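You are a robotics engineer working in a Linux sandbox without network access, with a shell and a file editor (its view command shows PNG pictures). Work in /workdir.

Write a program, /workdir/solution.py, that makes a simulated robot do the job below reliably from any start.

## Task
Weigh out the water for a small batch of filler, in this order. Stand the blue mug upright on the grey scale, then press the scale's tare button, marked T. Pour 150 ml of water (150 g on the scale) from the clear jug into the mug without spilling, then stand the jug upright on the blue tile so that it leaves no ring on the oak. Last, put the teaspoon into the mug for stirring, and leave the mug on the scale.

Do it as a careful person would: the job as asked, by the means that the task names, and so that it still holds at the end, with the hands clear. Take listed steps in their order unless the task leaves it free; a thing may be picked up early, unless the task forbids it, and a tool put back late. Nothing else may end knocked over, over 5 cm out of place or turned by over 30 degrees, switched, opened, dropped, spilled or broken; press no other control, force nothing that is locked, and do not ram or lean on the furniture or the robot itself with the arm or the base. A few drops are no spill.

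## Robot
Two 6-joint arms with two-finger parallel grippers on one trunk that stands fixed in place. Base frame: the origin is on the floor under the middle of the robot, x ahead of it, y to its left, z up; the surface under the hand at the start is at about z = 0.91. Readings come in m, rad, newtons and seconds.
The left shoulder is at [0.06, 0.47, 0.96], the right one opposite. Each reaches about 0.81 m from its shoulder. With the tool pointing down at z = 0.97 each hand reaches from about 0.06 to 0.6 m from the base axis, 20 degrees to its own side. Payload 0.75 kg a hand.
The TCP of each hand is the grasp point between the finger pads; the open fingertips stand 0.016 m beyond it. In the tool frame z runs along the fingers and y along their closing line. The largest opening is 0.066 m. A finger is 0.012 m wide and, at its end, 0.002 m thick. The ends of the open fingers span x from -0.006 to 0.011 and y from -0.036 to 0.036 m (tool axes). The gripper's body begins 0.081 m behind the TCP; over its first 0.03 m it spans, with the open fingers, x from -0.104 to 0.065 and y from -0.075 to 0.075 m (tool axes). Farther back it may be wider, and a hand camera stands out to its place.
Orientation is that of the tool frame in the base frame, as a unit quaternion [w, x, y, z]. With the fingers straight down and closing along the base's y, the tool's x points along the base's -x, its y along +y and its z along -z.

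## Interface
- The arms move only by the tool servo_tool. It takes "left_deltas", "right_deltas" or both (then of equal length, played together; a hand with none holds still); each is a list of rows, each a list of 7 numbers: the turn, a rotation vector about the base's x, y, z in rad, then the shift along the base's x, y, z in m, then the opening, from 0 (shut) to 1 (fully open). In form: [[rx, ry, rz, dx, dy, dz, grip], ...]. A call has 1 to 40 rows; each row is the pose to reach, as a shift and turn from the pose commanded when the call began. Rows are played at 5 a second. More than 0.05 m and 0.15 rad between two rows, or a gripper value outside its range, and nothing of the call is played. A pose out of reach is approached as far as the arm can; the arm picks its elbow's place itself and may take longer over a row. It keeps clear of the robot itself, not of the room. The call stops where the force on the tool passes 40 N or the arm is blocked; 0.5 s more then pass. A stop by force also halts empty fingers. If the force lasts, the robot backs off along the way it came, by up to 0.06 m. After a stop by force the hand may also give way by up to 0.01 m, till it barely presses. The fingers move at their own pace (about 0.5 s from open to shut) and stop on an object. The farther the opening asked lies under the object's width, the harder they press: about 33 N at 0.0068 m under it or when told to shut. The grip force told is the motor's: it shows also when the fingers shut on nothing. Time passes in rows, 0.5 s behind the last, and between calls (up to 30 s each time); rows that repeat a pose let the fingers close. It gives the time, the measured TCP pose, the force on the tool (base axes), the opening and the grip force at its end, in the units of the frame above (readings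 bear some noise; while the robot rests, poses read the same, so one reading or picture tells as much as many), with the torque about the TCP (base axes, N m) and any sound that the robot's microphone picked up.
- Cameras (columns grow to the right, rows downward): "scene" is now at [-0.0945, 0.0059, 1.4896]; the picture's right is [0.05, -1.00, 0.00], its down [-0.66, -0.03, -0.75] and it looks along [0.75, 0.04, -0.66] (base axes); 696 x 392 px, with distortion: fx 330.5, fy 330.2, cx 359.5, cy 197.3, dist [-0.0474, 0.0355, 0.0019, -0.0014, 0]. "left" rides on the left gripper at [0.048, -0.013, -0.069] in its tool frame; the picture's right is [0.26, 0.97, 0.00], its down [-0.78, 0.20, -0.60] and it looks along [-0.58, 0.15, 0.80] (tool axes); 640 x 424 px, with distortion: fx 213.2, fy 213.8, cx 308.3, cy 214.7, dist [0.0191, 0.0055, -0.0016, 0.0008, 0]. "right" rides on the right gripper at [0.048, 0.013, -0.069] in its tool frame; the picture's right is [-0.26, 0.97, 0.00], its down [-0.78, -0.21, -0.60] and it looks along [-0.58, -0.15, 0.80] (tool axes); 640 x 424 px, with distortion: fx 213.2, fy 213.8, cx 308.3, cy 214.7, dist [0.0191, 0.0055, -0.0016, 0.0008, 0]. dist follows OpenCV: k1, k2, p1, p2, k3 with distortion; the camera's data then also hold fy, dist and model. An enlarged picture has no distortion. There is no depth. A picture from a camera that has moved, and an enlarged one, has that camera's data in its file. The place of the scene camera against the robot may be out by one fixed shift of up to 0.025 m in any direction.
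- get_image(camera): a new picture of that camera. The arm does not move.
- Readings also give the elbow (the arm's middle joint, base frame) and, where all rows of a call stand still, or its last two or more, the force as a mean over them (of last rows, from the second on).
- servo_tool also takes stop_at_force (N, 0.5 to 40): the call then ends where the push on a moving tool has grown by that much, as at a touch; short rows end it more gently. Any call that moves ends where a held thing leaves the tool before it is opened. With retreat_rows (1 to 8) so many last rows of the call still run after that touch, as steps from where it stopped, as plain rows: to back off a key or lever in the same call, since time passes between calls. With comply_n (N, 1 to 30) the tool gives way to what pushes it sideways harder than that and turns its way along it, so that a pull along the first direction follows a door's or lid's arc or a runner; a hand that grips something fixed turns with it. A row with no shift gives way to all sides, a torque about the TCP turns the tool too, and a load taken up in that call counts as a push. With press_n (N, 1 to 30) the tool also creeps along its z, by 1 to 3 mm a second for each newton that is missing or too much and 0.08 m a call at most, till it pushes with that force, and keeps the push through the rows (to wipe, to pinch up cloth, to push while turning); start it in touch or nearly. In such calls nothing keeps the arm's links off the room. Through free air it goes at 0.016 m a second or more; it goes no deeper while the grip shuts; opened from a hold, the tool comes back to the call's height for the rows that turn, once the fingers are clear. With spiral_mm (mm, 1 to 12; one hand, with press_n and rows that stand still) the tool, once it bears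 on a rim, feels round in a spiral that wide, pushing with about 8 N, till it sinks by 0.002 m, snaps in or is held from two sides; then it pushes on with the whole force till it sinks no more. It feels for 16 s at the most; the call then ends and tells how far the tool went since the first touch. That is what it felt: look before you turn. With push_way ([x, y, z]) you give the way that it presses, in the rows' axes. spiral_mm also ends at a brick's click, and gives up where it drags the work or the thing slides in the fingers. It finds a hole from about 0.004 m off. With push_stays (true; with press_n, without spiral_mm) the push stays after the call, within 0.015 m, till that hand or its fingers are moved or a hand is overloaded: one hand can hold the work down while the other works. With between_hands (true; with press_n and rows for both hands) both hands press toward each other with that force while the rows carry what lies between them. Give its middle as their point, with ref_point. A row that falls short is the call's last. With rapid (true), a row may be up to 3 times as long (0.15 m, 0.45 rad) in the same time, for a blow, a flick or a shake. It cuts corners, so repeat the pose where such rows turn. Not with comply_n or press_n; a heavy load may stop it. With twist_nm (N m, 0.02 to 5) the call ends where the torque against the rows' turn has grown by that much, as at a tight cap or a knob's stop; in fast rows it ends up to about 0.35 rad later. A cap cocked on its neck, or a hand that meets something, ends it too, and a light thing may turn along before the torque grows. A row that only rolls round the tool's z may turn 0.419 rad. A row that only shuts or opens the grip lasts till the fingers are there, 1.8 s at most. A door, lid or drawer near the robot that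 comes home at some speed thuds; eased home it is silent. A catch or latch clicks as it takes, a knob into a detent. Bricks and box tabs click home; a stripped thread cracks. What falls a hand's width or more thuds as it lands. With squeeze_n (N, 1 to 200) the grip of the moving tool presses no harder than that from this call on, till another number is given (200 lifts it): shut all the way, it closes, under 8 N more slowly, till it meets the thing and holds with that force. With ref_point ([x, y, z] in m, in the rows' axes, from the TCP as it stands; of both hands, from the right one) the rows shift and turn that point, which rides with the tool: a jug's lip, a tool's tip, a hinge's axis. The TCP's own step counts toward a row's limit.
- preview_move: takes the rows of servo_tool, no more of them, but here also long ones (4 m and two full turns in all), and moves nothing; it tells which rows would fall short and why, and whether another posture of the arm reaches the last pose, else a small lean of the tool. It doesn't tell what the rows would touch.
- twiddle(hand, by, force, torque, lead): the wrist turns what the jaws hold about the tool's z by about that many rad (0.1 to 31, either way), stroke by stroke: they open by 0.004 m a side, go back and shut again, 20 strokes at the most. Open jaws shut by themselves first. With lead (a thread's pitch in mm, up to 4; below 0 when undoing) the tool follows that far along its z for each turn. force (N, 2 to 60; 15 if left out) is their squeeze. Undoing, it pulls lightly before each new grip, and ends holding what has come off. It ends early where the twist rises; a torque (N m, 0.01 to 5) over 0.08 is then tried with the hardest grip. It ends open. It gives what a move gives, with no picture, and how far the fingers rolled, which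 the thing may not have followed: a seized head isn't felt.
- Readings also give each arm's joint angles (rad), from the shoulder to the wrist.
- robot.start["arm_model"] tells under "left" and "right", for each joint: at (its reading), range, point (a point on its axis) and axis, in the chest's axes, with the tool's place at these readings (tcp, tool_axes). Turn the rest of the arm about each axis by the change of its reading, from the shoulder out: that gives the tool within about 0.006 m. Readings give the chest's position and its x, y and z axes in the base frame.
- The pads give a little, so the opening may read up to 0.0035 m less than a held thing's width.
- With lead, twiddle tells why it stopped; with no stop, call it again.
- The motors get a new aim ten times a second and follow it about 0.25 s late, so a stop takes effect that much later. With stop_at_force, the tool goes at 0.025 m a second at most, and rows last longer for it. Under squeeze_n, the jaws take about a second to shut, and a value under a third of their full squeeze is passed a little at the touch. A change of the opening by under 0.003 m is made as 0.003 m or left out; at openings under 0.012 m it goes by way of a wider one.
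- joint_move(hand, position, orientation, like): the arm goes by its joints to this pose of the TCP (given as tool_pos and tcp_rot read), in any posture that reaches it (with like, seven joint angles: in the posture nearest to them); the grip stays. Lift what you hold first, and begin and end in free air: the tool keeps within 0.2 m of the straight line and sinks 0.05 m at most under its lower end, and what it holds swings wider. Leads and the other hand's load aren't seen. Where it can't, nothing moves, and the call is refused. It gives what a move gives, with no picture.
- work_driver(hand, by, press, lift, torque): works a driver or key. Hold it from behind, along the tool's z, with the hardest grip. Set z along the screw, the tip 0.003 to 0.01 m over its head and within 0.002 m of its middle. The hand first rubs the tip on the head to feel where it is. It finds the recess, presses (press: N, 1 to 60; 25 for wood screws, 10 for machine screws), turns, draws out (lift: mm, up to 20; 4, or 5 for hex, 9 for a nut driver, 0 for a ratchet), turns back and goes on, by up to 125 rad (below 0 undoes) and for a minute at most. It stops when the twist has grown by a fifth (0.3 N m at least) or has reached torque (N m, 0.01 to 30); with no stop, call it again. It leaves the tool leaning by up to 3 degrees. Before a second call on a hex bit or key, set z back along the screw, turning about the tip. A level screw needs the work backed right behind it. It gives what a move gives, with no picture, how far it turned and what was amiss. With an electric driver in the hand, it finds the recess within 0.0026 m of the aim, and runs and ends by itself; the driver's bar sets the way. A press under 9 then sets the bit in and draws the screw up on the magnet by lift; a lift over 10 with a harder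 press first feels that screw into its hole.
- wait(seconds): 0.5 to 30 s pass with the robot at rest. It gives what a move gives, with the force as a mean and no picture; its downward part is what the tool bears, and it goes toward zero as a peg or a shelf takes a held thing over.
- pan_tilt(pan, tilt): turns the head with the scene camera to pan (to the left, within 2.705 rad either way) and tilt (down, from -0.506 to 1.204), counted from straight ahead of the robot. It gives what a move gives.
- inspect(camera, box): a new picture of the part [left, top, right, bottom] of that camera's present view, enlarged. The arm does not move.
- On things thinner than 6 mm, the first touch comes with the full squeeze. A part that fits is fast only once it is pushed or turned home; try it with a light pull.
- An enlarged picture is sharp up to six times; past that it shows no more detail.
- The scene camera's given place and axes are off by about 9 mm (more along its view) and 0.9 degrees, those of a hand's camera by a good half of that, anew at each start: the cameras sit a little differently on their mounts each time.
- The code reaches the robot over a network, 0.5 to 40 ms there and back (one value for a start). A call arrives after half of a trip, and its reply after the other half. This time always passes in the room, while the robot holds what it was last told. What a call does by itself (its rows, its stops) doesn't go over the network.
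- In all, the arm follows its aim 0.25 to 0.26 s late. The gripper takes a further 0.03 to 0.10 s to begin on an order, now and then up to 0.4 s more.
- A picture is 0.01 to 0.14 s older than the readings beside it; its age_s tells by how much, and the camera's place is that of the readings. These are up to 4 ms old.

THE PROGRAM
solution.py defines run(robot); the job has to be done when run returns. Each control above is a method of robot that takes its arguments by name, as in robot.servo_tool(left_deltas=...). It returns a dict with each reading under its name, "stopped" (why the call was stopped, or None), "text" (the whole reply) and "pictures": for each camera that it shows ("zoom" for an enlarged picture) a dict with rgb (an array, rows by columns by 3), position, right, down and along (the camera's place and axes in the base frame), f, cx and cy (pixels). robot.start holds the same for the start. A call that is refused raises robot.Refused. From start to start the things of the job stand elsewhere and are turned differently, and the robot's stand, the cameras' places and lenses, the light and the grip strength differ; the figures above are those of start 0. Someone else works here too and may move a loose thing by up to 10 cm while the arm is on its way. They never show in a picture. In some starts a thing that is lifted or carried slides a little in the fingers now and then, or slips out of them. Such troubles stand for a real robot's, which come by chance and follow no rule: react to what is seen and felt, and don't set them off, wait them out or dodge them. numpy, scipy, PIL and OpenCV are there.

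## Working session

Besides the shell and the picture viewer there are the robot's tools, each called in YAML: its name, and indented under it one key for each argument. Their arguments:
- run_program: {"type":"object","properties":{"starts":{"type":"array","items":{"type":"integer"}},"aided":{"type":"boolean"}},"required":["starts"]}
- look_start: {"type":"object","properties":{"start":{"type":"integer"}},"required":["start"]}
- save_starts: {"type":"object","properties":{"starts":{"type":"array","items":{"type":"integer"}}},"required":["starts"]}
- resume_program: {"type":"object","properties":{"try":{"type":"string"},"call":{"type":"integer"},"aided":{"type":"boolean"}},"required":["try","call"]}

Start 0 reads:
time: 0.0
left_tool_pos: [0.3004, 0.47, 1.1582]
left_tcp_rot: [-0.003, 0.0, 1.0, 0.0]
left_force: [-0.4, 0.3, -0.7]
left_moment: [0.02, 0.04, 0.0]
left_grip_width: 0.066
left_grip_force: 0.2
left_joint angles: [0.0, -0.337, 0.0, 1.587, 0.0, 1.899, -0.002]
left_elbow: [0.0171, 0.47, 1.2629]
right_tool_pos: [0.3004, -0.4699, 1.1584]
right_tcp_rot: [-0.003, 0.001, 1.0, 0.001]
right_force: [-0.2, -0.1, -0.6]
right_moment: [-0.05, -0.03, 0.01]
right_grip_width: 0.066
right_grip_force: 0.2
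right_joint angles: [0.0, -0.337, 0.0, 1.583, 0.002, 1.902, 0.002]
right_elbow: [0.0169, -0.47, 1.2631]
chest position: [-0.0001, -0.0001, 0.9601]
chest axes: [[1.0, 0.0, 0.0], [0.0, 1.0, 0.0], [0.0, 0.0, 1.0]]
head pan, tilt: [0.052, 0.719]
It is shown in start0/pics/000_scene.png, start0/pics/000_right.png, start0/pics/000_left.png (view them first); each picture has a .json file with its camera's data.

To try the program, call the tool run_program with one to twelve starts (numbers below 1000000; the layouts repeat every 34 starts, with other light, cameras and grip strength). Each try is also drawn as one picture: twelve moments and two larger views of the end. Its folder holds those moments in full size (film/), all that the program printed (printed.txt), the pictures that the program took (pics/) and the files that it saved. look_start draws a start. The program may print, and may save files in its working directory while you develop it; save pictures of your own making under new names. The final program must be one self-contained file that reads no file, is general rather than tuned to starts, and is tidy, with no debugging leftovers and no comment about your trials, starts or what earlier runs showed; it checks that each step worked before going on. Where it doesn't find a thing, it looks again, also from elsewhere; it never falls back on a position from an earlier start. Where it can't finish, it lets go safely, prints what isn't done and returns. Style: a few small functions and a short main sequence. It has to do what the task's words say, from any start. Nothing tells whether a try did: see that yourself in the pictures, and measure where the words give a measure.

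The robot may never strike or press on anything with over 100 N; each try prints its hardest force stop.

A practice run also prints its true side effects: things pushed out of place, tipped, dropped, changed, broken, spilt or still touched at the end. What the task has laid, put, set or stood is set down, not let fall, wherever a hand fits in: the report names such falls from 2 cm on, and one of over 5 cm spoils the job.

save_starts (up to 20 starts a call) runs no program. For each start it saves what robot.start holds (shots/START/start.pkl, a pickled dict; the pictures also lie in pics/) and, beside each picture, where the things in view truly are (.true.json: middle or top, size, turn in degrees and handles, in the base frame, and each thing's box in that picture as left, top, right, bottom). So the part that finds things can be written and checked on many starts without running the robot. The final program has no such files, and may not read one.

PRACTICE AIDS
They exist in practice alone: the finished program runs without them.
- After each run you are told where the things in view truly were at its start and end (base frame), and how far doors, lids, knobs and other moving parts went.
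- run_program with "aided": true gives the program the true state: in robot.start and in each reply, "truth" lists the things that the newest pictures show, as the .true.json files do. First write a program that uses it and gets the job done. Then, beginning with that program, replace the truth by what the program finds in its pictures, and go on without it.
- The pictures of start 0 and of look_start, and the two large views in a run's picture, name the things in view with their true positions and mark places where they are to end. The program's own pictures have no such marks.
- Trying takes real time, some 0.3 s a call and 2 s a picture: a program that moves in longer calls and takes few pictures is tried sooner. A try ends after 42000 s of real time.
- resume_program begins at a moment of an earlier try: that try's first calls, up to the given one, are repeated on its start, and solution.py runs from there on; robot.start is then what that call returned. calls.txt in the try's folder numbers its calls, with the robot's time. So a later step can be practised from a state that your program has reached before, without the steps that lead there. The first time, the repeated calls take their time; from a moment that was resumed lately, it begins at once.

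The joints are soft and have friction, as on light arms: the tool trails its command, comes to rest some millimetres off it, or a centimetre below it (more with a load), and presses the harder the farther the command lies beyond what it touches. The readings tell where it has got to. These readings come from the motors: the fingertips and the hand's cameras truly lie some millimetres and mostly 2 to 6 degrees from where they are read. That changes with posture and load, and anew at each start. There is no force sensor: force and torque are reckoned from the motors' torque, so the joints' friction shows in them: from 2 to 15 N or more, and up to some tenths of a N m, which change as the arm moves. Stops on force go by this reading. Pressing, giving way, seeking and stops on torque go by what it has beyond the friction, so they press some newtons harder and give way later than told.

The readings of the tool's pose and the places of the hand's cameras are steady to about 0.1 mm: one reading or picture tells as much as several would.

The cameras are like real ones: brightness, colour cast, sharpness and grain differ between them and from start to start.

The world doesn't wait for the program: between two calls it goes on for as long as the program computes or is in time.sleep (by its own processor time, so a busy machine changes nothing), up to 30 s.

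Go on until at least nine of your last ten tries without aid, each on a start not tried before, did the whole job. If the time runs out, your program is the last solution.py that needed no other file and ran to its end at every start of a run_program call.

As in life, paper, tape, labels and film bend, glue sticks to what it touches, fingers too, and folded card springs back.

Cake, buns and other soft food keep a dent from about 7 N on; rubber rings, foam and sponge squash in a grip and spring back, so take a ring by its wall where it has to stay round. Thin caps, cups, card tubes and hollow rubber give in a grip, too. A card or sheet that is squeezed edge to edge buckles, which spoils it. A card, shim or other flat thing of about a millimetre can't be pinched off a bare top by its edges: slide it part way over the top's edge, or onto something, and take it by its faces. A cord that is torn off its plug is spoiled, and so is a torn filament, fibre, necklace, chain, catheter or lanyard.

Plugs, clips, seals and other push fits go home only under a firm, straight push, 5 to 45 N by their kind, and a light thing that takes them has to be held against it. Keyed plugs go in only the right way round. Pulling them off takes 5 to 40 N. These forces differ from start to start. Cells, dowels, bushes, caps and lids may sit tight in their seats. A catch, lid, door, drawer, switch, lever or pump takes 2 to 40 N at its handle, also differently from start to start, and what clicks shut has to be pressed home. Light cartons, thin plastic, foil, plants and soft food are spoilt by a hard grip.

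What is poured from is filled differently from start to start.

```bash
cd /workdir; ls -laR . | head -50; cat start0/pics/*.json; nproc; free -g; python3 -c "import cv2, scipy, numpy; print(cv2.__version__, scipy.__version__, numpy.__version__)"; python3 --version
```

```text
.:
total 16
drwxr-xr-x  4 agent agent 4096 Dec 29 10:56 .
drwxr-xr-x 22 root  root  4096 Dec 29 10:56 ..
drwxr-xr-x  2 agent agent 4096 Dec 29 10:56 pics
drwxr-xr-x  3 agent agent 4096 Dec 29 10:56 start0

./pics:
total 8
drwxr-xr-x 2 agent agent 4096 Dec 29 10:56 .
drwxr-xr-x 4 agent agent 4096 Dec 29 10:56 ..

./start0:
total 12
drwxr-xr-x 3 agent agent 4096 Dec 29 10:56 .
drwxr-xr-x 4 agent agent 4096 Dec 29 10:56 ..
drwxr-xr-x 2 agent agent 4096 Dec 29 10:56 pics

./start0/pics:
total 1024
drwxr-xr-x 2 agent agent   4096 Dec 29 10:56 .
drwxr-xr-x 3 agent agent   4096 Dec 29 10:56 ..
-rw-r--r-- 1 agent agent    276 Jan  1  1970 000_left.json
-rw-r--r-- 1 agent agent 285366 Jan  1  1970 000_left.png
-rw-r--r-- 1 agent agent    276 Jan  1  1970 000_right.json
-rw-r--r-- 1 agent agent 349798 Jan  1  1970 000_right.png
-rw-r--r-- 1 agent agent    278 Jan  1  1970 000_scene.json
-rw-r--r-- 1 agent agent 387341 Jan  1  1970 000_scene.png
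{"position": [0.2526, 0.4572, 1.2276], "right": [-0.2554, 0.9668, 0.0024], "down": [0.7793, 0.2044, 0.5923], "along": [0.5721, 0.1532, -0.8058], "f": 213.2, "cx": 308.3, "cy": 214.7, "fy": 213.8, "dist": [0.0191, 0.0055, -0.0016, 0.0008, 0], "model": "radial", "age_s": 0.032}{"position": [0.2529, -0.4576, 1.2287], "right": [0.2577, 0.9662, 0.0003], "down": [0.7795, -0.2081, 0.5909], "along": [0.571, -0.152, -0.8068], "f": 213.2, "cx": 308.3, "cy": 214.7, "fy": 213.8, "dist": [0.0191, 0.0055, -0.0016, 0.0008, 0], "model": "radial", "age_s": 0.027}{"position": [-0.0945, 0.0059, 1.4896], "right": [0.0519, -0.9987, 0.0], "down": [-0.6579, -0.0342, -0.7523], "along": [0.7513, 0.0391, -0.6588], "f": 330.5, "cx": 359.5, "cy": 197.3, "fy": 330.2, "dist": [-0.0474, 0.0355, 0.0019, -0.0014, 0], "model": "radial", "age_s": 0.047}2
               total        used        free      shared  buff/cache   available
Mem:               3           0           3           0           0           3
Swap:              0           0           0
4.12.0 1.16.1 2.3.5
Python 3.13.15
```

View /workdir/start0/pics/000_scene.png

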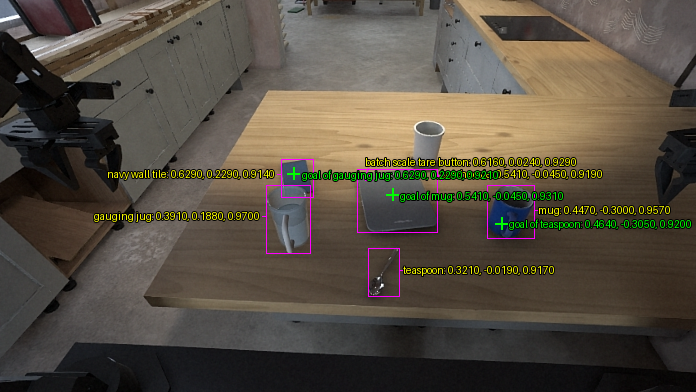

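View /workdir/start0/pics/000_right.png

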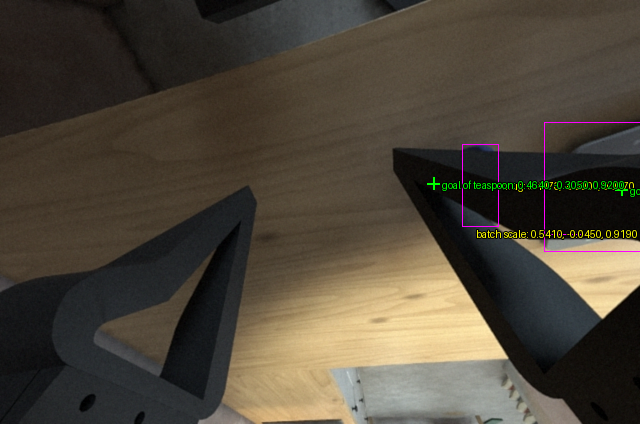

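View /workdir/start0/pics/000_left.png

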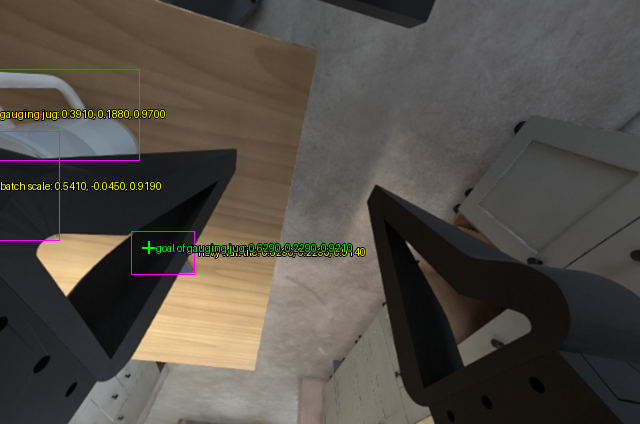

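save_starts:
  starts: [0,1,2,3,4,5,6,7,8,9,10,11,12,13,14,15,16,17,18,19]

```text
shots/0: start.pkl, pics/000_scene.true.json, pics/000_right.true.json, pics/000_left.true.json
shots/1: start.pkl, pics/000_scene.true.json, pics/000_right.true.json, pics/000_left.true.json
shots/2: start.pkl, pics/000_scene.true.json, pics/000_right.true.json, pics/000_left.true.json
shots/3: start.pkl, pics/000_scene.true.json, pics/000_right.true.json, pics/000_left.true.json
shots/4: start.pkl, pics/000_scene.true.json, pics/000_right.true.json, pics/000_left.true.json
shots/5: start.pkl, pics/000_scene.true.json, pics/000_right.true.json, pics/000_left.true.json
shots/6: start.pkl, pics/000_scene.true.json, pics/000_right.true.json, pics/000_left.true.json
shots/7: start.pkl, pics/000_scene.true.json, pics/000_right.true.json, pics/000_left.true.json
shots/8: start.pkl, pics/000_scene.true.json, pics/000_right.true.json, pics/000_left.true.json
shots/9: start.pkl, pics/000_scene.true.json, pics/000_right.true.json, pics/000_left.true.json
shots/10: start.pkl, pics/000_scene.true.json, pics/000_right.true.json, pics/000_left.true.json
shots/11: start.pkl, pics/000_scene.true.json, pics/000_right.true.json, pics/000_left.true.json
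shots/12: start.pkl, pics/000_scene.true.json, pics/000_right.true.json, pics/000_left.true.json
shots/13: start.pkl, pics/000_scene.true.json, pics/000_right.true.json, pics/000_left.true.json
shots/14: start.pkl, pics/000_scene.true.json, pics/000_right.true.json, pics/000_left.true.json
shots/15: start.pkl, pics/000_scene.true.json, pics/000_right.true.json, pics/000_left.true.json
shots/16: start.pkl, pics/000_scene.true.json, pics/000_right.true.json, pics/000_left.true.json
shots/17: start.pkl, pics/000_scene.true.json, pics/000_right.true.json, pics/000_left.true.json
shots/18: start.pkl, pics/000_scene.true.json, pics/000_right.true.json, pics/000_left.true.json
shots/19: start.pkl, pics/000_scene.true.json, pics/000_right.true.json, pics/000_left.true.json
```

```bash
cd /workdir; cat shots/0/pics/000_scene.true.json; echo; python3 -c "
import pickle
d=pickle.load(open('shots/0/start.pkl','rb'))
for k,v in d.items():
    if k=='pictures':
        for c,p in v.items(): print(c,{a:(b if a!='rgb' else b.shape) for a,b in p.items()})
    else: print(k,':',v)
"
```

```text
{"time_s": 0.0, "things": [{"name": "mug", "centre": [0.447, -0.3, 0.957], "size": [0.116, 0.078, 0.095], "yaw": 163.0, "tilt": 0, "foot_top_z": [0.91, 1.005], "handles": [[0.396, -0.284, 0.965]], "box": [487, 185, 534, 238]}, {"name": "batch scale", "centre": [0.541, -0.045, 0.919], "size": [0.17, 0.22, 0.018], "yaw": 100.0, "tilt": 0, "foot_top_z": [0.91, 0.928], "box": [357, 169, 437, 232]}, {"name": "batch scale tare button", "centre": [0.616, 0.024, 0.929], "handles": [[0.616, 0.024, 0.931]], "moves": "slides", "axis": [0.0, 0.0, -1.0], "now": -0.0, "shut_open": [0.0, 0.002], "box": [365, 175, 372, 180]}, {"name": "gauging jug", "centre": [0.391, 0.188, 0.97], "size": [0.124, 0.078, 0.12], "yaw":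 -172.0, "tilt": 0, "foot_top_z": [0.91, 1.03], "handles": [[0.338, 0.181, 0.978]], "box": [266, 185, 310, 253]}, {"name": "navy wall tile", "centre": [0.629, 0.229, 0.914], "size": [0.15, 0.075, 0.008], "yaw": 17.0, "tilt": 0, "foot_top_z": [0.91, 0.918], "box": [281, 159, 313, 197]}, {"name": "teaspoon", "centre": [0.321, -0.019, 0.917], "size": [0.14, 0.029, 0.014], "yaw": 156.0, "tilt": 0, "foot_top_z": [0.91, 0.924], "handles": [[0.339, -0.027, 0.917]], "box": [368, 248, 399, 296]}]}
stopped : None
text : time: 0.0
left_tool_pos: [0.3004, 0.47, 1.1582]
left_tcp_rot: [-0.003, 0.0, 1.0, 0.0]
left_force: [-0.4, 0.3, -0.7]
left_moment: [0.02, 0.04, 0.0]
left_grip_width: 0.066
left_grip_force: 0.2
left_joint angles: [0.0, -0.337, 0.0, 1.587, 0.0, 1.899, -0.002]
left_elbow: [0.0171, 0.47, 1.2629]
right_tool_pos: [0.3004, -0.4699, 1.1584]
right_tcp_rot: [-0.003, 0.001, 1.0, 0.001]
right_force: [-0.2, -0.1, -0.6]
right_moment: [-0.05, -0.03, 0.01]
right_grip_width: 0.066
right_grip_force: 0.2
right_joint angles: [0.0, -0.337, 0.0, 1.583, 0.002, 1.902, 0.002]
right_elbow: [0.0169, -0.47, 1.2631]
chest position: [-0.0001, -0.0001, 0.9601]
chest axes: [[1.0, 0.0, 0.0], [0.0, 1.0, 0.0], [0.0, 0.0, 1.0]]
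head pan, tilt: [0.052, 0.719]
time : 0.0
left_tool_pos : [0.3004, 0.47, 1.1582]
left_tcp_rot : [-0.003, 0.0, 1.0, 0.0]
left_force : [-0.4, 0.3, -0.7]
left_moment : [0.02, 0.04, 0.0]
left_grip_width : 0.066
left_grip_force : 0.2
left_joint angles : [0.0, -0.337, 0.0, 1.587, 0.0, 1.899, -0.002]
left_elbow : [0.0171, 0.47, 1.2629]
right_tool_pos : [0.3004, -0.4699, 1.1584]
right_tcp_rot : [-0.003, 0.001, 1.0, 0.001]
right_force : [-0.2, -0.1, -0.6]
right_moment : [-0.05, -0.03, 0.01]
right_grip_width : 0.066
right_grip_force : 0.2
right_joint angles : [0.0, -0.337, 0.0, 1.583, 0.002, 1.902, 0.002]
right_elbow : [0.0169, -0.47, 1.2631]
chest position : [-0.0001, -0.0001, 0.9601]
chest axes : [[1.0, 0.0, 0.0], [0.0, 1.0, 0.0], [0.0, 0.0, 1.0]]
head pan, tilt : [0.052, 0.719]
scene {'position': array([-0.0945,  0.0059,  1.4896]), 'right': array([ 0.0519, -0.9987,  0.    ]), 'down': array([-0.6579, -0.0342, -0.7523]), 'along': array([ 0.7513,  0.0391, -0.6588]), 'f': 330.5, 'cx': 359.5, 'cy': 197.3, 'fy': 330.2, 'dist': array([-0.0474,  0.0355,  0.0019, -0.0014,  0.    ]), 'model': 'radial', 'age_s': 0.047, 'rgb': (392, 696, 3)}
right {'position': array([ 0.2529, -0.4576,  1.2287]), 'right': array([2.577e-01, 9.662e-01, 3.000e-04]), 'down': array([ 0.7795, -0.2081,  0.5909]), 'along': array([ 0.571 , -0.152 , -0.8068]), 'f': 213.2, 'cx': 308.3, 'cy': 214.7, 'fy': 213.8, 'dist': array([ 0.0191,  0.0055, -0.0016,  0.0008,  0.    ]), 'model': 'radial', 'age_s': 0.027, 'rgb': (424, 640, 3)}
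left {'position': array([0.2526, 0.4572, 1.2276]), 'right': array([-0.2554,  0.9668,  0.0024]), 'down': array([0.7793, 0.2044, 0.5923]), 'along': array([ 0.5721,  0.1532, -0.8058]), 'f': 213.2, 'cx': 308.3, 'cy': 214.7, 'fy': 213.8, 'dist': array([ 0.0191,  0.0055, -0.0016,  0.0008,  0.    ]), 'model': 'radial', 'age_s': 0.032, 'rgb': (424, 640, 3)}
arm_model : {'left': {'at': [-0.00017, -0.33685, 0.0, 1.58563, 0.0, 1.89962, -0.00192], 'range': [[-3.05433, 3.05433], [-1.81514, 1.22173], [0.0, 0.0], [0.03491, 3.10669], [-3.05433, 3.05433], [-1.8326, 2.19911], [-3.05433, 3.05433]], 'point': [[0.06, 0.47, -0.048], [0.06, 0.47, 0.0], [0.06, 0.47, 0.0], [0.0171, 0.47, 0.3028], [0.2068, 0.47, 0.3661], [0.3017, 0.47, 0.3977], [0.3009, 0.4701, 0.293]], 'axis': [[0.0, 0.0, -1.0], [-0.0002, 1.0, 0.0], [0.0, 0.0, 0.0], [-0.0002, 1.0, 0.0], [-0.9486, -0.0002, -0.3164], [-0.0002, 1.0, 0.0], [0.0069, 0.0, 1.0]], 'slides': [False, False, False, False, False, False, False], 'tcp': [0.3004, 0.4701, 0.198], 'tool_axes': [[-1.0, 0.0009, 0.0061], [0.0009, 1.0, 0.0], [-0.0061, 0.0, -1.0]]}, 'right': {'at': [-0.00017, -0.33615, 0.0, 1.58371, 0.00122, 1.90171, 0.0014], 'range': [[-3.05433, 3.05433], [-1.81514, 1.22173], [0.0, 0.0], [0.03491, 3.10669], [-3.05433, 3.05433], [-1.8326, 2.19911], [-3.05433, 3.05433]], 'point': [[0.06, -0.47, -0.0481], [0.06, -0.47, 0.0], [0.06, -0.47, 0.0], [0.0172, -0.47, 0.3028], [0.2069, -0.47, 0.3664], [0.3017, -0.47, 0.3982], [0.3009, -0.4699, 0.2934]], 'axis': [[0.0, 0.0, 1.0], [0.0001, 1.0, 0.0], [0.0, 0.0, 0.0], [0.0001, 1.0, 0.0], [0.9482, -0.0001, 0.3177], [-0.0003, 1.0, 0.0012], [-0.0076, 0.0012, -1.0]], 'slides': [False, False, False, False, False, False, False], 'tcp': [0.3003, -0.4698, 0.1984], 'tool_axes': [[-1.0, 0.0019, 0.0068], [0.0019, 1.0, 0.0012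], [-0.0068, 0.0012, -1.0]]}}
```

View /workdir/shots/0/pics/000_scene.png

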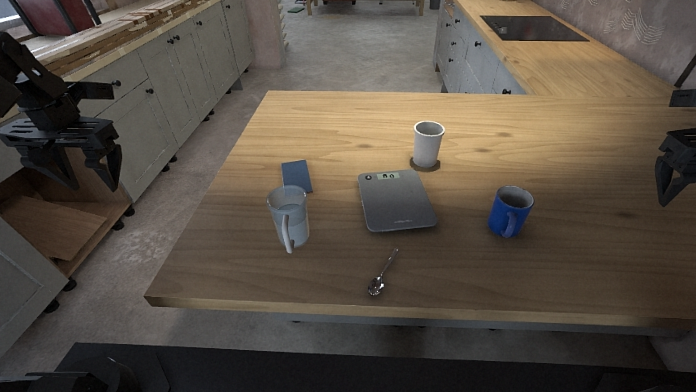

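```bash
cd /workdir; mkdir -p dev; cat > dev/montage.py <<'E'
import sys, cv2, numpy as np
def montage(files,out,cols=2,scale=1.0,labels=None):
    ims=[]
    for i,f in enumerate(files):
        im=cv2.imread(f) if isinstance(f,str) else f.copy()
        if scale!=1: im=cv2.resize(im,None,fx=scale,fy=scale,interpolation=cv2.INTER_AREA if scale<1 else cv2.INTER_CUBIC)
        lab=labels[i] if labels else (f[-34:] if isinstance(f,str) else str(i))
        cv2.putText(im,lab,(4,14),cv2.FONT_HERSHEY_SIMPLEX,0.45,(0,255,255),1)
        ims.append(im)
    h=max(i.shape[0] for i in ims); w=max(i.shape[1] for i in ims)
    rows=(len(ims)+cols-1)//cols
    M=np.zeros((rows*h,cols*w,3),np.uint8)
    for i,im in enumerate(ims):
        M[i//cols*h:i//cols*h+im.shape[0],i%cols*w:i%cols*w+im.shape[1]]=im
    cv2.imwrite(out,M)
if __name__=='__main__':
    montage(sys.argv[4:],sys.argv[1],int(sys.argv[2]),float(sys.argv[3]))
E
python3 dev/montage.py dev/m1.png 3 0.9 $(for i in 1 2 3 4 5 6 7 8 9; do echo shots/$i/pics/000_scene.png; done)
python3 dev/montage.py dev/m2.png 3 0.9 $(for i in 10 11 12 13 14 15 16 17 18 19; do echo shots/$i/pics/000_scene.png; done)
python3 - <<'E'
import json,pickle
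for s in range(20):
    t=json.load(open(f'shots/{s}/pics/000_scene.true.json'))['things']
    d=pickle.load(open(f'shots/{s}/start.pkl','rb'))
    print(s, d['left_tool_pos'], d['right_tool_pos'], d['head pan, tilt'], d['pictures']['scene']['position'], d['pictures']['scene']['f'])
    for x in t: print('    ',x['name'],x['centre'],x.get('size'),x.get('yaw'),x.get('foot_top_z'),x.get('handles'))
E
```

```text
0 [0.3004, 0.47, 1.1582] [0.3004, -0.4699, 1.1584] [0.052, 0.719] [-0.0945  0.0059  1.4896] 330.5
     mug [0.447, -0.3, 0.957] [0.116, 0.078, 0.095] 163.0 [0.91, 1.005] [[0.396, -0.284, 0.965]]
     batch scale [0.541, -0.045, 0.919] [0.17, 0.22, 0.018] 100.0 [0.91, 0.928] None
     batch scale tare button [0.616, 0.024, 0.929] None None None [[0.616, 0.024, 0.931]]
     gauging jug [0.391, 0.188, 0.97] [0.124, 0.078, 0.12] -172.0 [0.91, 1.03] [[0.338, 0.181, 0.978]]
     navy wall tile [0.629, 0.229, 0.914] [0.15, 0.075, 0.008] 17.0 [0.91, 0.918] None
     teaspoon [0.321, -0.019, 0.917] [0.14, 0.029, 0.014] 156.0 [0.91, 0.924] [[0.339, -0.027, 0.917]]
1 [0.3003, 0.47, 1.1584] [0.2083, -0.6964, 1.2057] [-0.035, 0.672] [-0.0916 -0.0041  1.495 ] 332.9
     mug [0.743, -0.348, 0.957] [0.116, 0.078, 0.095] -58.0 [0.91, 1.005] [[0.771, -0.393, 0.965]]
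     batch scale [0.65, -0.108, 0.919] [0.17, 0.22, 0.018] -82.0 [0.91, 0.928] None
     batch scale tare button [0.573, -0.175, 0.929] None None None [[0.573, -0.175, 0.931]]
     gauging jug [0.474, 0.128, 0.97] [0.124, 0.078, 0.12] 154.0 [0.91, 1.03] [[0.426, 0.151, 0.978]]
     navy wall tile [0.739, 0.156, 0.914] [0.15, 0.075, 0.008] -83.0 [0.91, 0.918] None
     teaspoon [0.442, -0.229, 0.917] [0.14, 0.029, 0.014] -125.0 [0.91, 0.924] [[0.453, -0.213, 0.917]]
2 [0.2993, 0.1894, 1.2118] [0.3005, -0.4708, 1.1584] [0.227, 0.792] [-0.1022  0.0243  1.4816] 275.6
     mug [0.417, -0.119, 0.957] [0.116, 0.078, 0.095] 1.0 [0.91, 1.005] [[0.47, -0.117, 0.965]]
     batch scale [0.541, 0.096, 0.919] [0.17, 0.22, 0.018] -172.0 [0.91, 0.928] None
     batch scale tare button [0.474, 0.173, 0.929] None None None [[0.474, 0.173, 0.931]]
     gauging jug [0.413, 0.383, 0.97] [0.124, 0.078, 0.12] 120.0 [0.91, 1.03] [[0.386, 0.43, 0.978]]
     navy wall tile [0.629, 0.314, 0.914] [0.15, 0.075, 0.008] -140.0 [0.91, 0.918] None
     teaspoon [0.284, 0.074, 0.917] [0.14, 0.029, 0.014] -68.0 [0.91, 0.924] [[0.277, 0.092, 0.917]]
3 [0.3006, 0.4702, 1.1578] [0.3006, -0.4696, 1.1579] [0.162, 0.88] [-0.1075  0.0162  1.4725] 298.2
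     mug [0.486, -0.212, 0.957] [0.116, 0.078, 0.095] -142.0 [0.91, 1.005] [[0.444, -0.245, 0.965]]
     batch scale [0.58, 0.006, 0.919] [0.17, 0.22, 0.018] -90.0 [0.91, 0.928] None
     batch scale tare button [0.494, -0.049, 0.929] None None None [[0.494, -0.049, 0.931]]
     gauging jug [0.425, 0.194, 0.97] [0.124, 0.078, 0.12] -123.0 [0.91, 1.03] [[0.396, 0.149, 0.978]]
     navy wall tile [0.682, 0.252, 0.914] [0.15, 0.075, 0.008] -96.0 [0.91, 0.918] None
     teaspoon [0.344, -0.086, 0.917] [0.14, 0.029, 0.014] -54.0 [0.91, 0.924] [[0.333, -0.07, 0.917]]
4 [0.3006, 0.4702, 1.1581] [0.3008, -0.4698, 1.1578] [0.199, 0.653] [-0.0925  0.0231  1.4973] 315.2
     mug [0.605, -0.237, 0.957] [0.116, 0.078, 0.095] 90.0 [0.91, 1.005] [[0.605, -0.183, 0.965]]
     batch scale [0.647, -0.011, 0.919] [0.17, 0.22, 0.018] -6.0 [0.91, 0.928] None
     gauging jug [0.513, 0.315, 0.97] [0.124, 0.078, 0.12] 152.0 [0.91, 1.03] [[0.465, 0.34, 0.978]]
     navy wall tile [0.719, 0.349, 0.914] [0.15, 0.075, 0.008] -38.0 [0.91, 0.918] None
     teaspoon [0.448, 0.069, 0.917] [0.14, 0.029, 0.014] -69.0 [0.91, 0.924] [[0.441, 0.087, 0.917]]
5 [0.3002, 0.4698, 1.1576] [0.3007, -0.4702, 1.1584] [0.136, 0.693] [-0.0938  0.0155  1.4925] 272.0
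     mug [0.39, -0.19, 0.957] [0.116, 0.078, 0.095] -171.0 [0.91, 1.005] [[0.337, -0.198, 0.965]]
     batch scale [0.58, 0.011, 0.919] [0.17, 0.22, 0.018] -90.0 [0.91, 0.928] None
     batch scale tare button [0.494, -0.044, 0.929] None None None [[0.494, -0.044, 0.931]]
     gauging jug [0.534, 0.182, 0.97] [0.124, 0.078, 0.12] -129.0 [0.91, 1.03] [[0.5, 0.14, 0.978]]
     navy wall tile [0.66, 0.335, 0.914] [0.15, 0.075, 0.008] -172.0 [0.91, 0.918] None
     teaspoon [0.364, -0.053, 0.917] [0.14, 0.029, 0.014] 51.0 [0.91, 0.924] [[0.352, -0.068, 0.917]]
6 [0.2976, 0.193, 1.2127] [0.3006, -0.4698, 1.1588] [0.04, 0.752] [-0.0968  0.0044  1.4858] 242.1
     mug [0.309, -0.169, 0.957] [0.116, 0.078, 0.095] 173.0 [0.91, 1.005] [[0.256, -0.162, 0.965]]
     batch scale [0.455, 0.1, 0.919] [0.17, 0.22, 0.018] -90.0 [0.91, 0.928] None
     batch scale tare button [0.369, 0.045, 0.929] None None None [[0.369, 0.045, 0.931]]
     gauging jug [0.3, 0.328, 0.97] [0.124, 0.078, 0.12] -46.0 [0.91, 1.03] [[0.338, 0.289, 0.978]]
     navy wall tile [0.543, 0.265, 0.914] [0.15, 0.075, 0.008] -170.0 [0.91, 0.918] None
     teaspoon [0.3, 0.103, 0.917] [0.14, 0.029, 0.014] 76.0 [0.91, 0.924] [[0.295, 0.084, 0.917]]
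7 [0.3004, 0.4703, 1.1579] [0.3004, -0.4697, 1.1585] [0.082, 0.695] [-0.0933  0.0094  1.4924] 312.4
     mug [0.484, -0.277, 0.957] [0.116, 0.078, 0.095] -44.0 [0.91, 1.005] [[0.523, -0.314, 0.965]]
     batch scale [0.537, -0.001, 0.919] [0.17, 0.22, 0.018] -89.0 [0.91, 0.928] None
     batch scale tare button [0.452, -0.058, 0.929] None None None [[0.452, -0.058, 0.931]]
     gauging jug [0.372, 0.188, 0.97] [0.124, 0.078, 0.12] 155.0 [0.91, 1.03] [[0.323, 0.212, 0.978]]
     navy wall tile [0.603, 0.272, 0.914] [0.15, 0.075, 0.008] 38.0 [0.91, 0.918] None
     teaspoon [0.335, 0.042, 0.917] [0.14, 0.029, 0.014] 97.0 [0.91, 0.924] [[0.337, 0.023, 0.917]]
8 [0.3005, 0.4698, 1.1582] [0.3004, -0.4699, 1.1581] [0.047, 0.627] [-0.089   0.0056  1.5002] 291.9
     mug [0.496, -0.168, 0.957] [0.116, 0.078, 0.095] 86.0 [0.91, 1.005] [[0.5, -0.115, 0.965]]
     batch scale [0.63, 0.006, 0.919] [0.17, 0.22, 0.018] -90.0 [0.91, 0.928] None
     batch scale tare button [0.544, -0.049, 0.929] None None None [[0.544, -0.049, 0.931]]
     gauging jug [0.462, 0.188, 0.97] [0.124, 0.078, 0.12] 52.0 [0.91, 1.03] [[0.495, 0.231, 0.978]]
     navy wall tile [0.673, 0.277, 0.914] [0.15, 0.075, 0.008] -18.0 [0.91, 0.918] None
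     teaspoon [0.39, -0.03, 0.917] [0.14, 0.029, 0.014] 78.0 [0.91, 0.924] [[0.386, -0.049, 0.917]]
9 [0.2983, 0.1924, 1.2124] [0.3005, -0.4701, 1.1586] [0.29, 0.74] [-0.1004  0.0317  1.4874] 313.9
     mug [0.566, -0.098, 0.957] [0.116, 0.078, 0.095] 1.0 [0.91, 1.005] [[0.619, -0.096, 0.965]]
     batch scale [0.555, 0.09, 0.919] [0.17, 0.22, 0.018] -158.0 [0.91, 0.928] None
     batch scale tare button [0.472, 0.149, 0.929] None None None [[0.472, 0.149, 0.931]]
     gauging jug [0.38, 0.384, 0.97] [0.124, 0.078, 0.12] 88.0 [0.91, 1.03] [[0.382, 0.438, 0.978]]
     navy wall tile [0.682, 0.332, 0.914] [0.15, 0.075, 0.008] -4.0 [0.91, 0.918] None
     teaspoon [0.316, 0.06, 0.917] [0.14, 0.029, 0.014] 145.0 [0.91, 0.924] [[0.332, 0.049, 0.917]]
10 [0.3, 0.4706, 1.1582] [0.3005, -0.4702, 1.1584] [0.019, 0.841] [-0.1033  0.002   1.4763] 266.5
     mug [0.521, -0.221, 0.957] [0.116, 0.078, 0.095] -173.0 [0.91, 1.005] [[0.468, -0.228, 0.965]]
     batch scale [0.542, -0.028, 0.919] [0.17, 0.22, 0.018] -77.0 [0.91, 0.928] None
     batch scale tare button [0.471, -0.101, 0.929] None None None [[0.471, -0.101, 0.931]]
     gauging jug [0.4, 0.346, 0.97] [0.124, 0.078, 0.12] 105.0 [0.91, 1.03] [[0.386, 0.398, 0.978]]
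     navy wall tile [0.577, 0.346, 0.914] [0.15, 0.075, 0.008] 73.0 [0.91, 0.918] None
     teaspoon [0.306, 0.04, 0.917] [0.14, 0.029, 0.014] 175.0 [0.91, 0.924] [[0.325, 0.038, 0.917]]
11 [0.248, 0.1514, 1.2116] [0.3004, -0.4698, 1.1583] [-0.066, 0.74] [-0.096  -0.0073  1.4874] 298.1
     mug [0.475, -0.155, 0.957] [0.116, 0.078, 0.095] -171.0 [0.91, 1.005] [[0.422, -0.163, 0.965]]
     batch scale [0.568, 0.038, 0.919] [0.17, 0.22, 0.018] 106.0 [0.91, 0.928] None
     batch scale tare button [0.636, 0.114, 0.929] None None None [[0.636, 0.114, 0.931]]
     gauging jug [0.381, 0.263, 0.97] [0.124, 0.078, 0.12] 55.0 [0.91, 1.03] [[0.411, 0.307, 0.978]]
     navy wall tile [0.695, 0.281, 0.914] [0.15, 0.075, 0.008] -87.0 [0.91, 0.918] None
     teaspoon [0.345, -0.004, 0.917] [0.14, 0.029, 0.014] 123.0 [0.91, 0.924] [[0.356, -0.02, 0.917]]
12 [0.3005, 0.4704, 1.1584] [0.3005, -0.4702, 1.1583] [0.29, 0.689] [-0.0972  0.0326  1.493 ] 242.5
     mug [0.544, -0.248, 0.957] [0.116, 0.078, 0.095] -139.0 [0.91, 1.005] [[0.504, -0.283, 0.965]]
     batch scale [0.584, -0.027, 0.919] [0.17, 0.22, 0.018] 163.0 [0.91, 0.928] None
     batch scale tare button [0.557, 0.071, 0.929] None None None [[0.557, 0.071, 0.931]]
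     gauging jug [0.403, 0.348, 0.97] [0.124, 0.078, 0.12] 134.0 [0.91, 1.03] [[0.365, 0.386, 0.978]]
     navy wall tile [0.756, 0.264, 0.914] [0.15, 0.075, 0.008] 1.0 [0.91, 0.918] None
     teaspoon [0.411, -0.065, 0.917] [0.14, 0.029, 0.014] 118.0 [0.91, 0.924] [[0.42, -0.082, 0.917]]
13 [0.3005, 0.4703, 1.1579] [0.2979, -0.1926, 1.2119] [0.065, 0.688] [-0.0926  0.0073  1.4933] 310.9
     mug [0.615, -0.343, 0.957] [0.116, 0.078, 0.095] 26.0 [0.91, 1.005] [[0.663, -0.319, 0.965]]
     batch scale [0.544, -0.098, 0.919] [0.17, 0.22, 0.018] 6.0 [0.91, 0.928] None
     batch scale tare button [0.607, -0.178, 0.929] None None None [[0.607, -0.178, 0.931]]
     gauging jug [0.513, 0.166, 0.97] [0.124, 0.078, 0.12] -31.0 [0.91, 1.03] [[0.559, 0.138, 0.978]]
     navy wall tile [0.681, 0.158, 0.914] [0.15, 0.075, 0.008] -180.0 [0.91, 0.918] None
     teaspoon [0.389, -0.174, 0.917] [0.14, 0.029, 0.014] 112.0 [0.91, 0.924] [[0.396, -0.192, 0.917]]
14 [0.3005, 0.4695, 1.1579] [0.301, -0.4704, 1.1581] [-0.236, 0.794] [-0.1026 -0.025   1.4813] 291.1
     mug [0.375, -0.242, 0.957] [0.116, 0.078, 0.095] -115.0 [0.91, 1.005] [[0.352, -0.291, 0.965]]
     batch scale [0.526, -0.039, 0.919] [0.17, 0.22, 0.018] 8.0 [0.91, 0.928] None
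     gauging jug [0.313, 0.162, 0.97] [0.124, 0.078, 0.12] 150.0 [0.91, 1.03] [[0.267, 0.19, 0.978]]
     navy wall tile [0.611, 0.272, 0.914] [0.15, 0.075, 0.008] 88.0 [0.91, 0.918] None
     teaspoon [0.383, -0.076, 0.917] [0.14, 0.029, 0.014] -96.0 [0.91, 0.924] [[0.385, -0.057, 0.917]]
15 [0.2999, 0.47, 1.1583] [0.2709, -0.2278, 1.2129] [-0.033, 0.77] [-0.0979 -0.0036  1.4841] 337.6
     mug [0.462, -0.336, 0.957] [0.116, 0.078, 0.095] 90.0 [0.91, 1.005] [[0.461, -0.282, 0.965]]
     batch scale [0.438, -0.09, 0.919] [0.17, 0.22, 0.018] 6.0 [0.91, 0.928] None
     batch scale tare button [0.501, -0.17, 0.929] None None None [[0.501, -0.17, 0.931]]
     gauging jug [0.353, 0.131, 0.97] [0.124, 0.078, 0.12] -51.0 [0.91, 1.03] [[0.386, 0.089, 0.978]]
     navy wall tile [0.642, 0.173, 0.914] [0.15, 0.075, 0.008] 151.0 [0.91, 0.918] None
     teaspoon [0.289, -0.157, 0.917] [0.14, 0.029, 0.014] 87.0 [0.91, 0.924] [[0.288, -0.176, 0.917]]
16 [0.3004, 0.4707, 1.1577] [0.2994, -0.1899, 1.2117] [-0.229, 0.808] [-0.1035 -0.0241  1.4798] 283.0
     mug [0.532, -0.305, 0.957] [0.116, 0.078, 0.095] -45.0 [0.91, 1.005] [[0.569, -0.343, 0.965]]
     batch scale [0.535, -0.021, 0.919] [0.17, 0.22, 0.018] -88.0 [0.91, 0.928] None
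     batch scale tare button [0.451, -0.079, 0.929] None None None [[0.451, -0.079, 0.931]]
     gauging jug [0.411, 0.179, 0.97] [0.124, 0.078, 0.12] -168.0 [0.91, 1.03] [[0.359, 0.168, 0.978]]
     navy wall tile [0.607, 0.211, 0.914] [0.15, 0.075, 0.008] 71.0 [0.91, 0.918] None
     teaspoon [0.364, -0.222, 0.917] [0.14, 0.029, 0.014] 73.0 [0.91, 0.924] [[0.358, -0.241, 0.917]]
17 [0.3007, 0.4699, 1.1579] [0.2971, -0.1932, 1.2123] [-0.257, 0.798] [-0.1034 -0.0271  1.4809] 296.3
     mug [0.672, -0.342, 0.957] [0.116, 0.078, 0.095] 56.0 [0.91, 1.005] [[0.702, -0.297, 0.965]]
     batch scale [0.615, -0.1, 0.919] [0.17, 0.22, 0.018] -90.0 [0.91, 0.928] None
     batch scale tare button [0.529, -0.155, 0.929] None None None [[0.529, -0.155, 0.931]]
     gauging jug [0.432, 0.082, 0.97] [0.124, 0.078, 0.12] -165.0 [0.91, 1.03] [[0.38, 0.068, 0.978]]
     navy wall tile [0.755, 0.182, 0.914] [0.15, 0.075, 0.008] 162.0 [0.91, 0.918] None
     teaspoon [0.445, -0.257, 0.917] [0.14, 0.029, 0.014] -100.0 [0.91, 0.924] [[0.448, -0.238, 0.917]]
18 [0.3001, 0.4704, 1.158] [0.3005, -0.4697, 1.1581] [0.084, 0.827] [-0.1024  0.0088  1.4779] 320.6
     mug [0.593, -0.295, 0.957] [0.116, 0.078, 0.095] 135.0 [0.91, 1.005] [[0.555, -0.258, 0.965]]
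     batch scale [0.64, 0.052, 0.919] [0.17, 0.22, 0.018] -20.0 [0.91, 0.928] None
     batch scale tare button [0.662, -0.048, 0.929] None None None [[0.662, -0.048, 0.931]]
     gauging jug [0.441, 0.298, 0.97] [0.124, 0.078, 0.12] 83.0 [0.91, 1.03] [[0.448, 0.351, 0.978]]
     navy wall tile [0.752, 0.325, 0.914] [0.15, 0.075, 0.008] 23.0 [0.91, 0.918] None
     teaspoon [0.416, 0.1, 0.917] [0.14, 0.029, 0.014] 56.0 [0.91, 0.924] [[0.405, 0.084, 0.917]]
19 [0.3003, 0.4701, 1.1578] [0.2693, -0.3626, 1.2137] [-0.428, 0.752] [-0.1066 -0.0459  1.4858] 248.9
     mug [0.448, -0.417, 0.957] [0.116, 0.078, 0.095] 116.0 [0.91, 1.005] [[0.425, -0.369, 0.965]]
     batch scale [0.537, -0.168, 0.919] [0.17, 0.22, 0.018] -104.0 [0.91, 0.928] None
     batch scale tare button [0.44, -0.201, 0.929] None None None [[0.44, -0.201, 0.931]]
     gauging jug [0.377, 0.064, 0.97] [0.124, 0.078, 0.12] -9.0 [0.91, 1.03] [[0.43, 0.056, 0.978]]
     navy wall tile [0.644, 0.009, 0.914] [0.15, 0.075, 0.008] -8.0 [0.91, 0.918] None
     teaspoon [0.332, -0.351, 0.917] [0.14, 0.029, 0.014] 100.0 [0.91, 0.924] [[0.336, -0.37, 0.917]]
```

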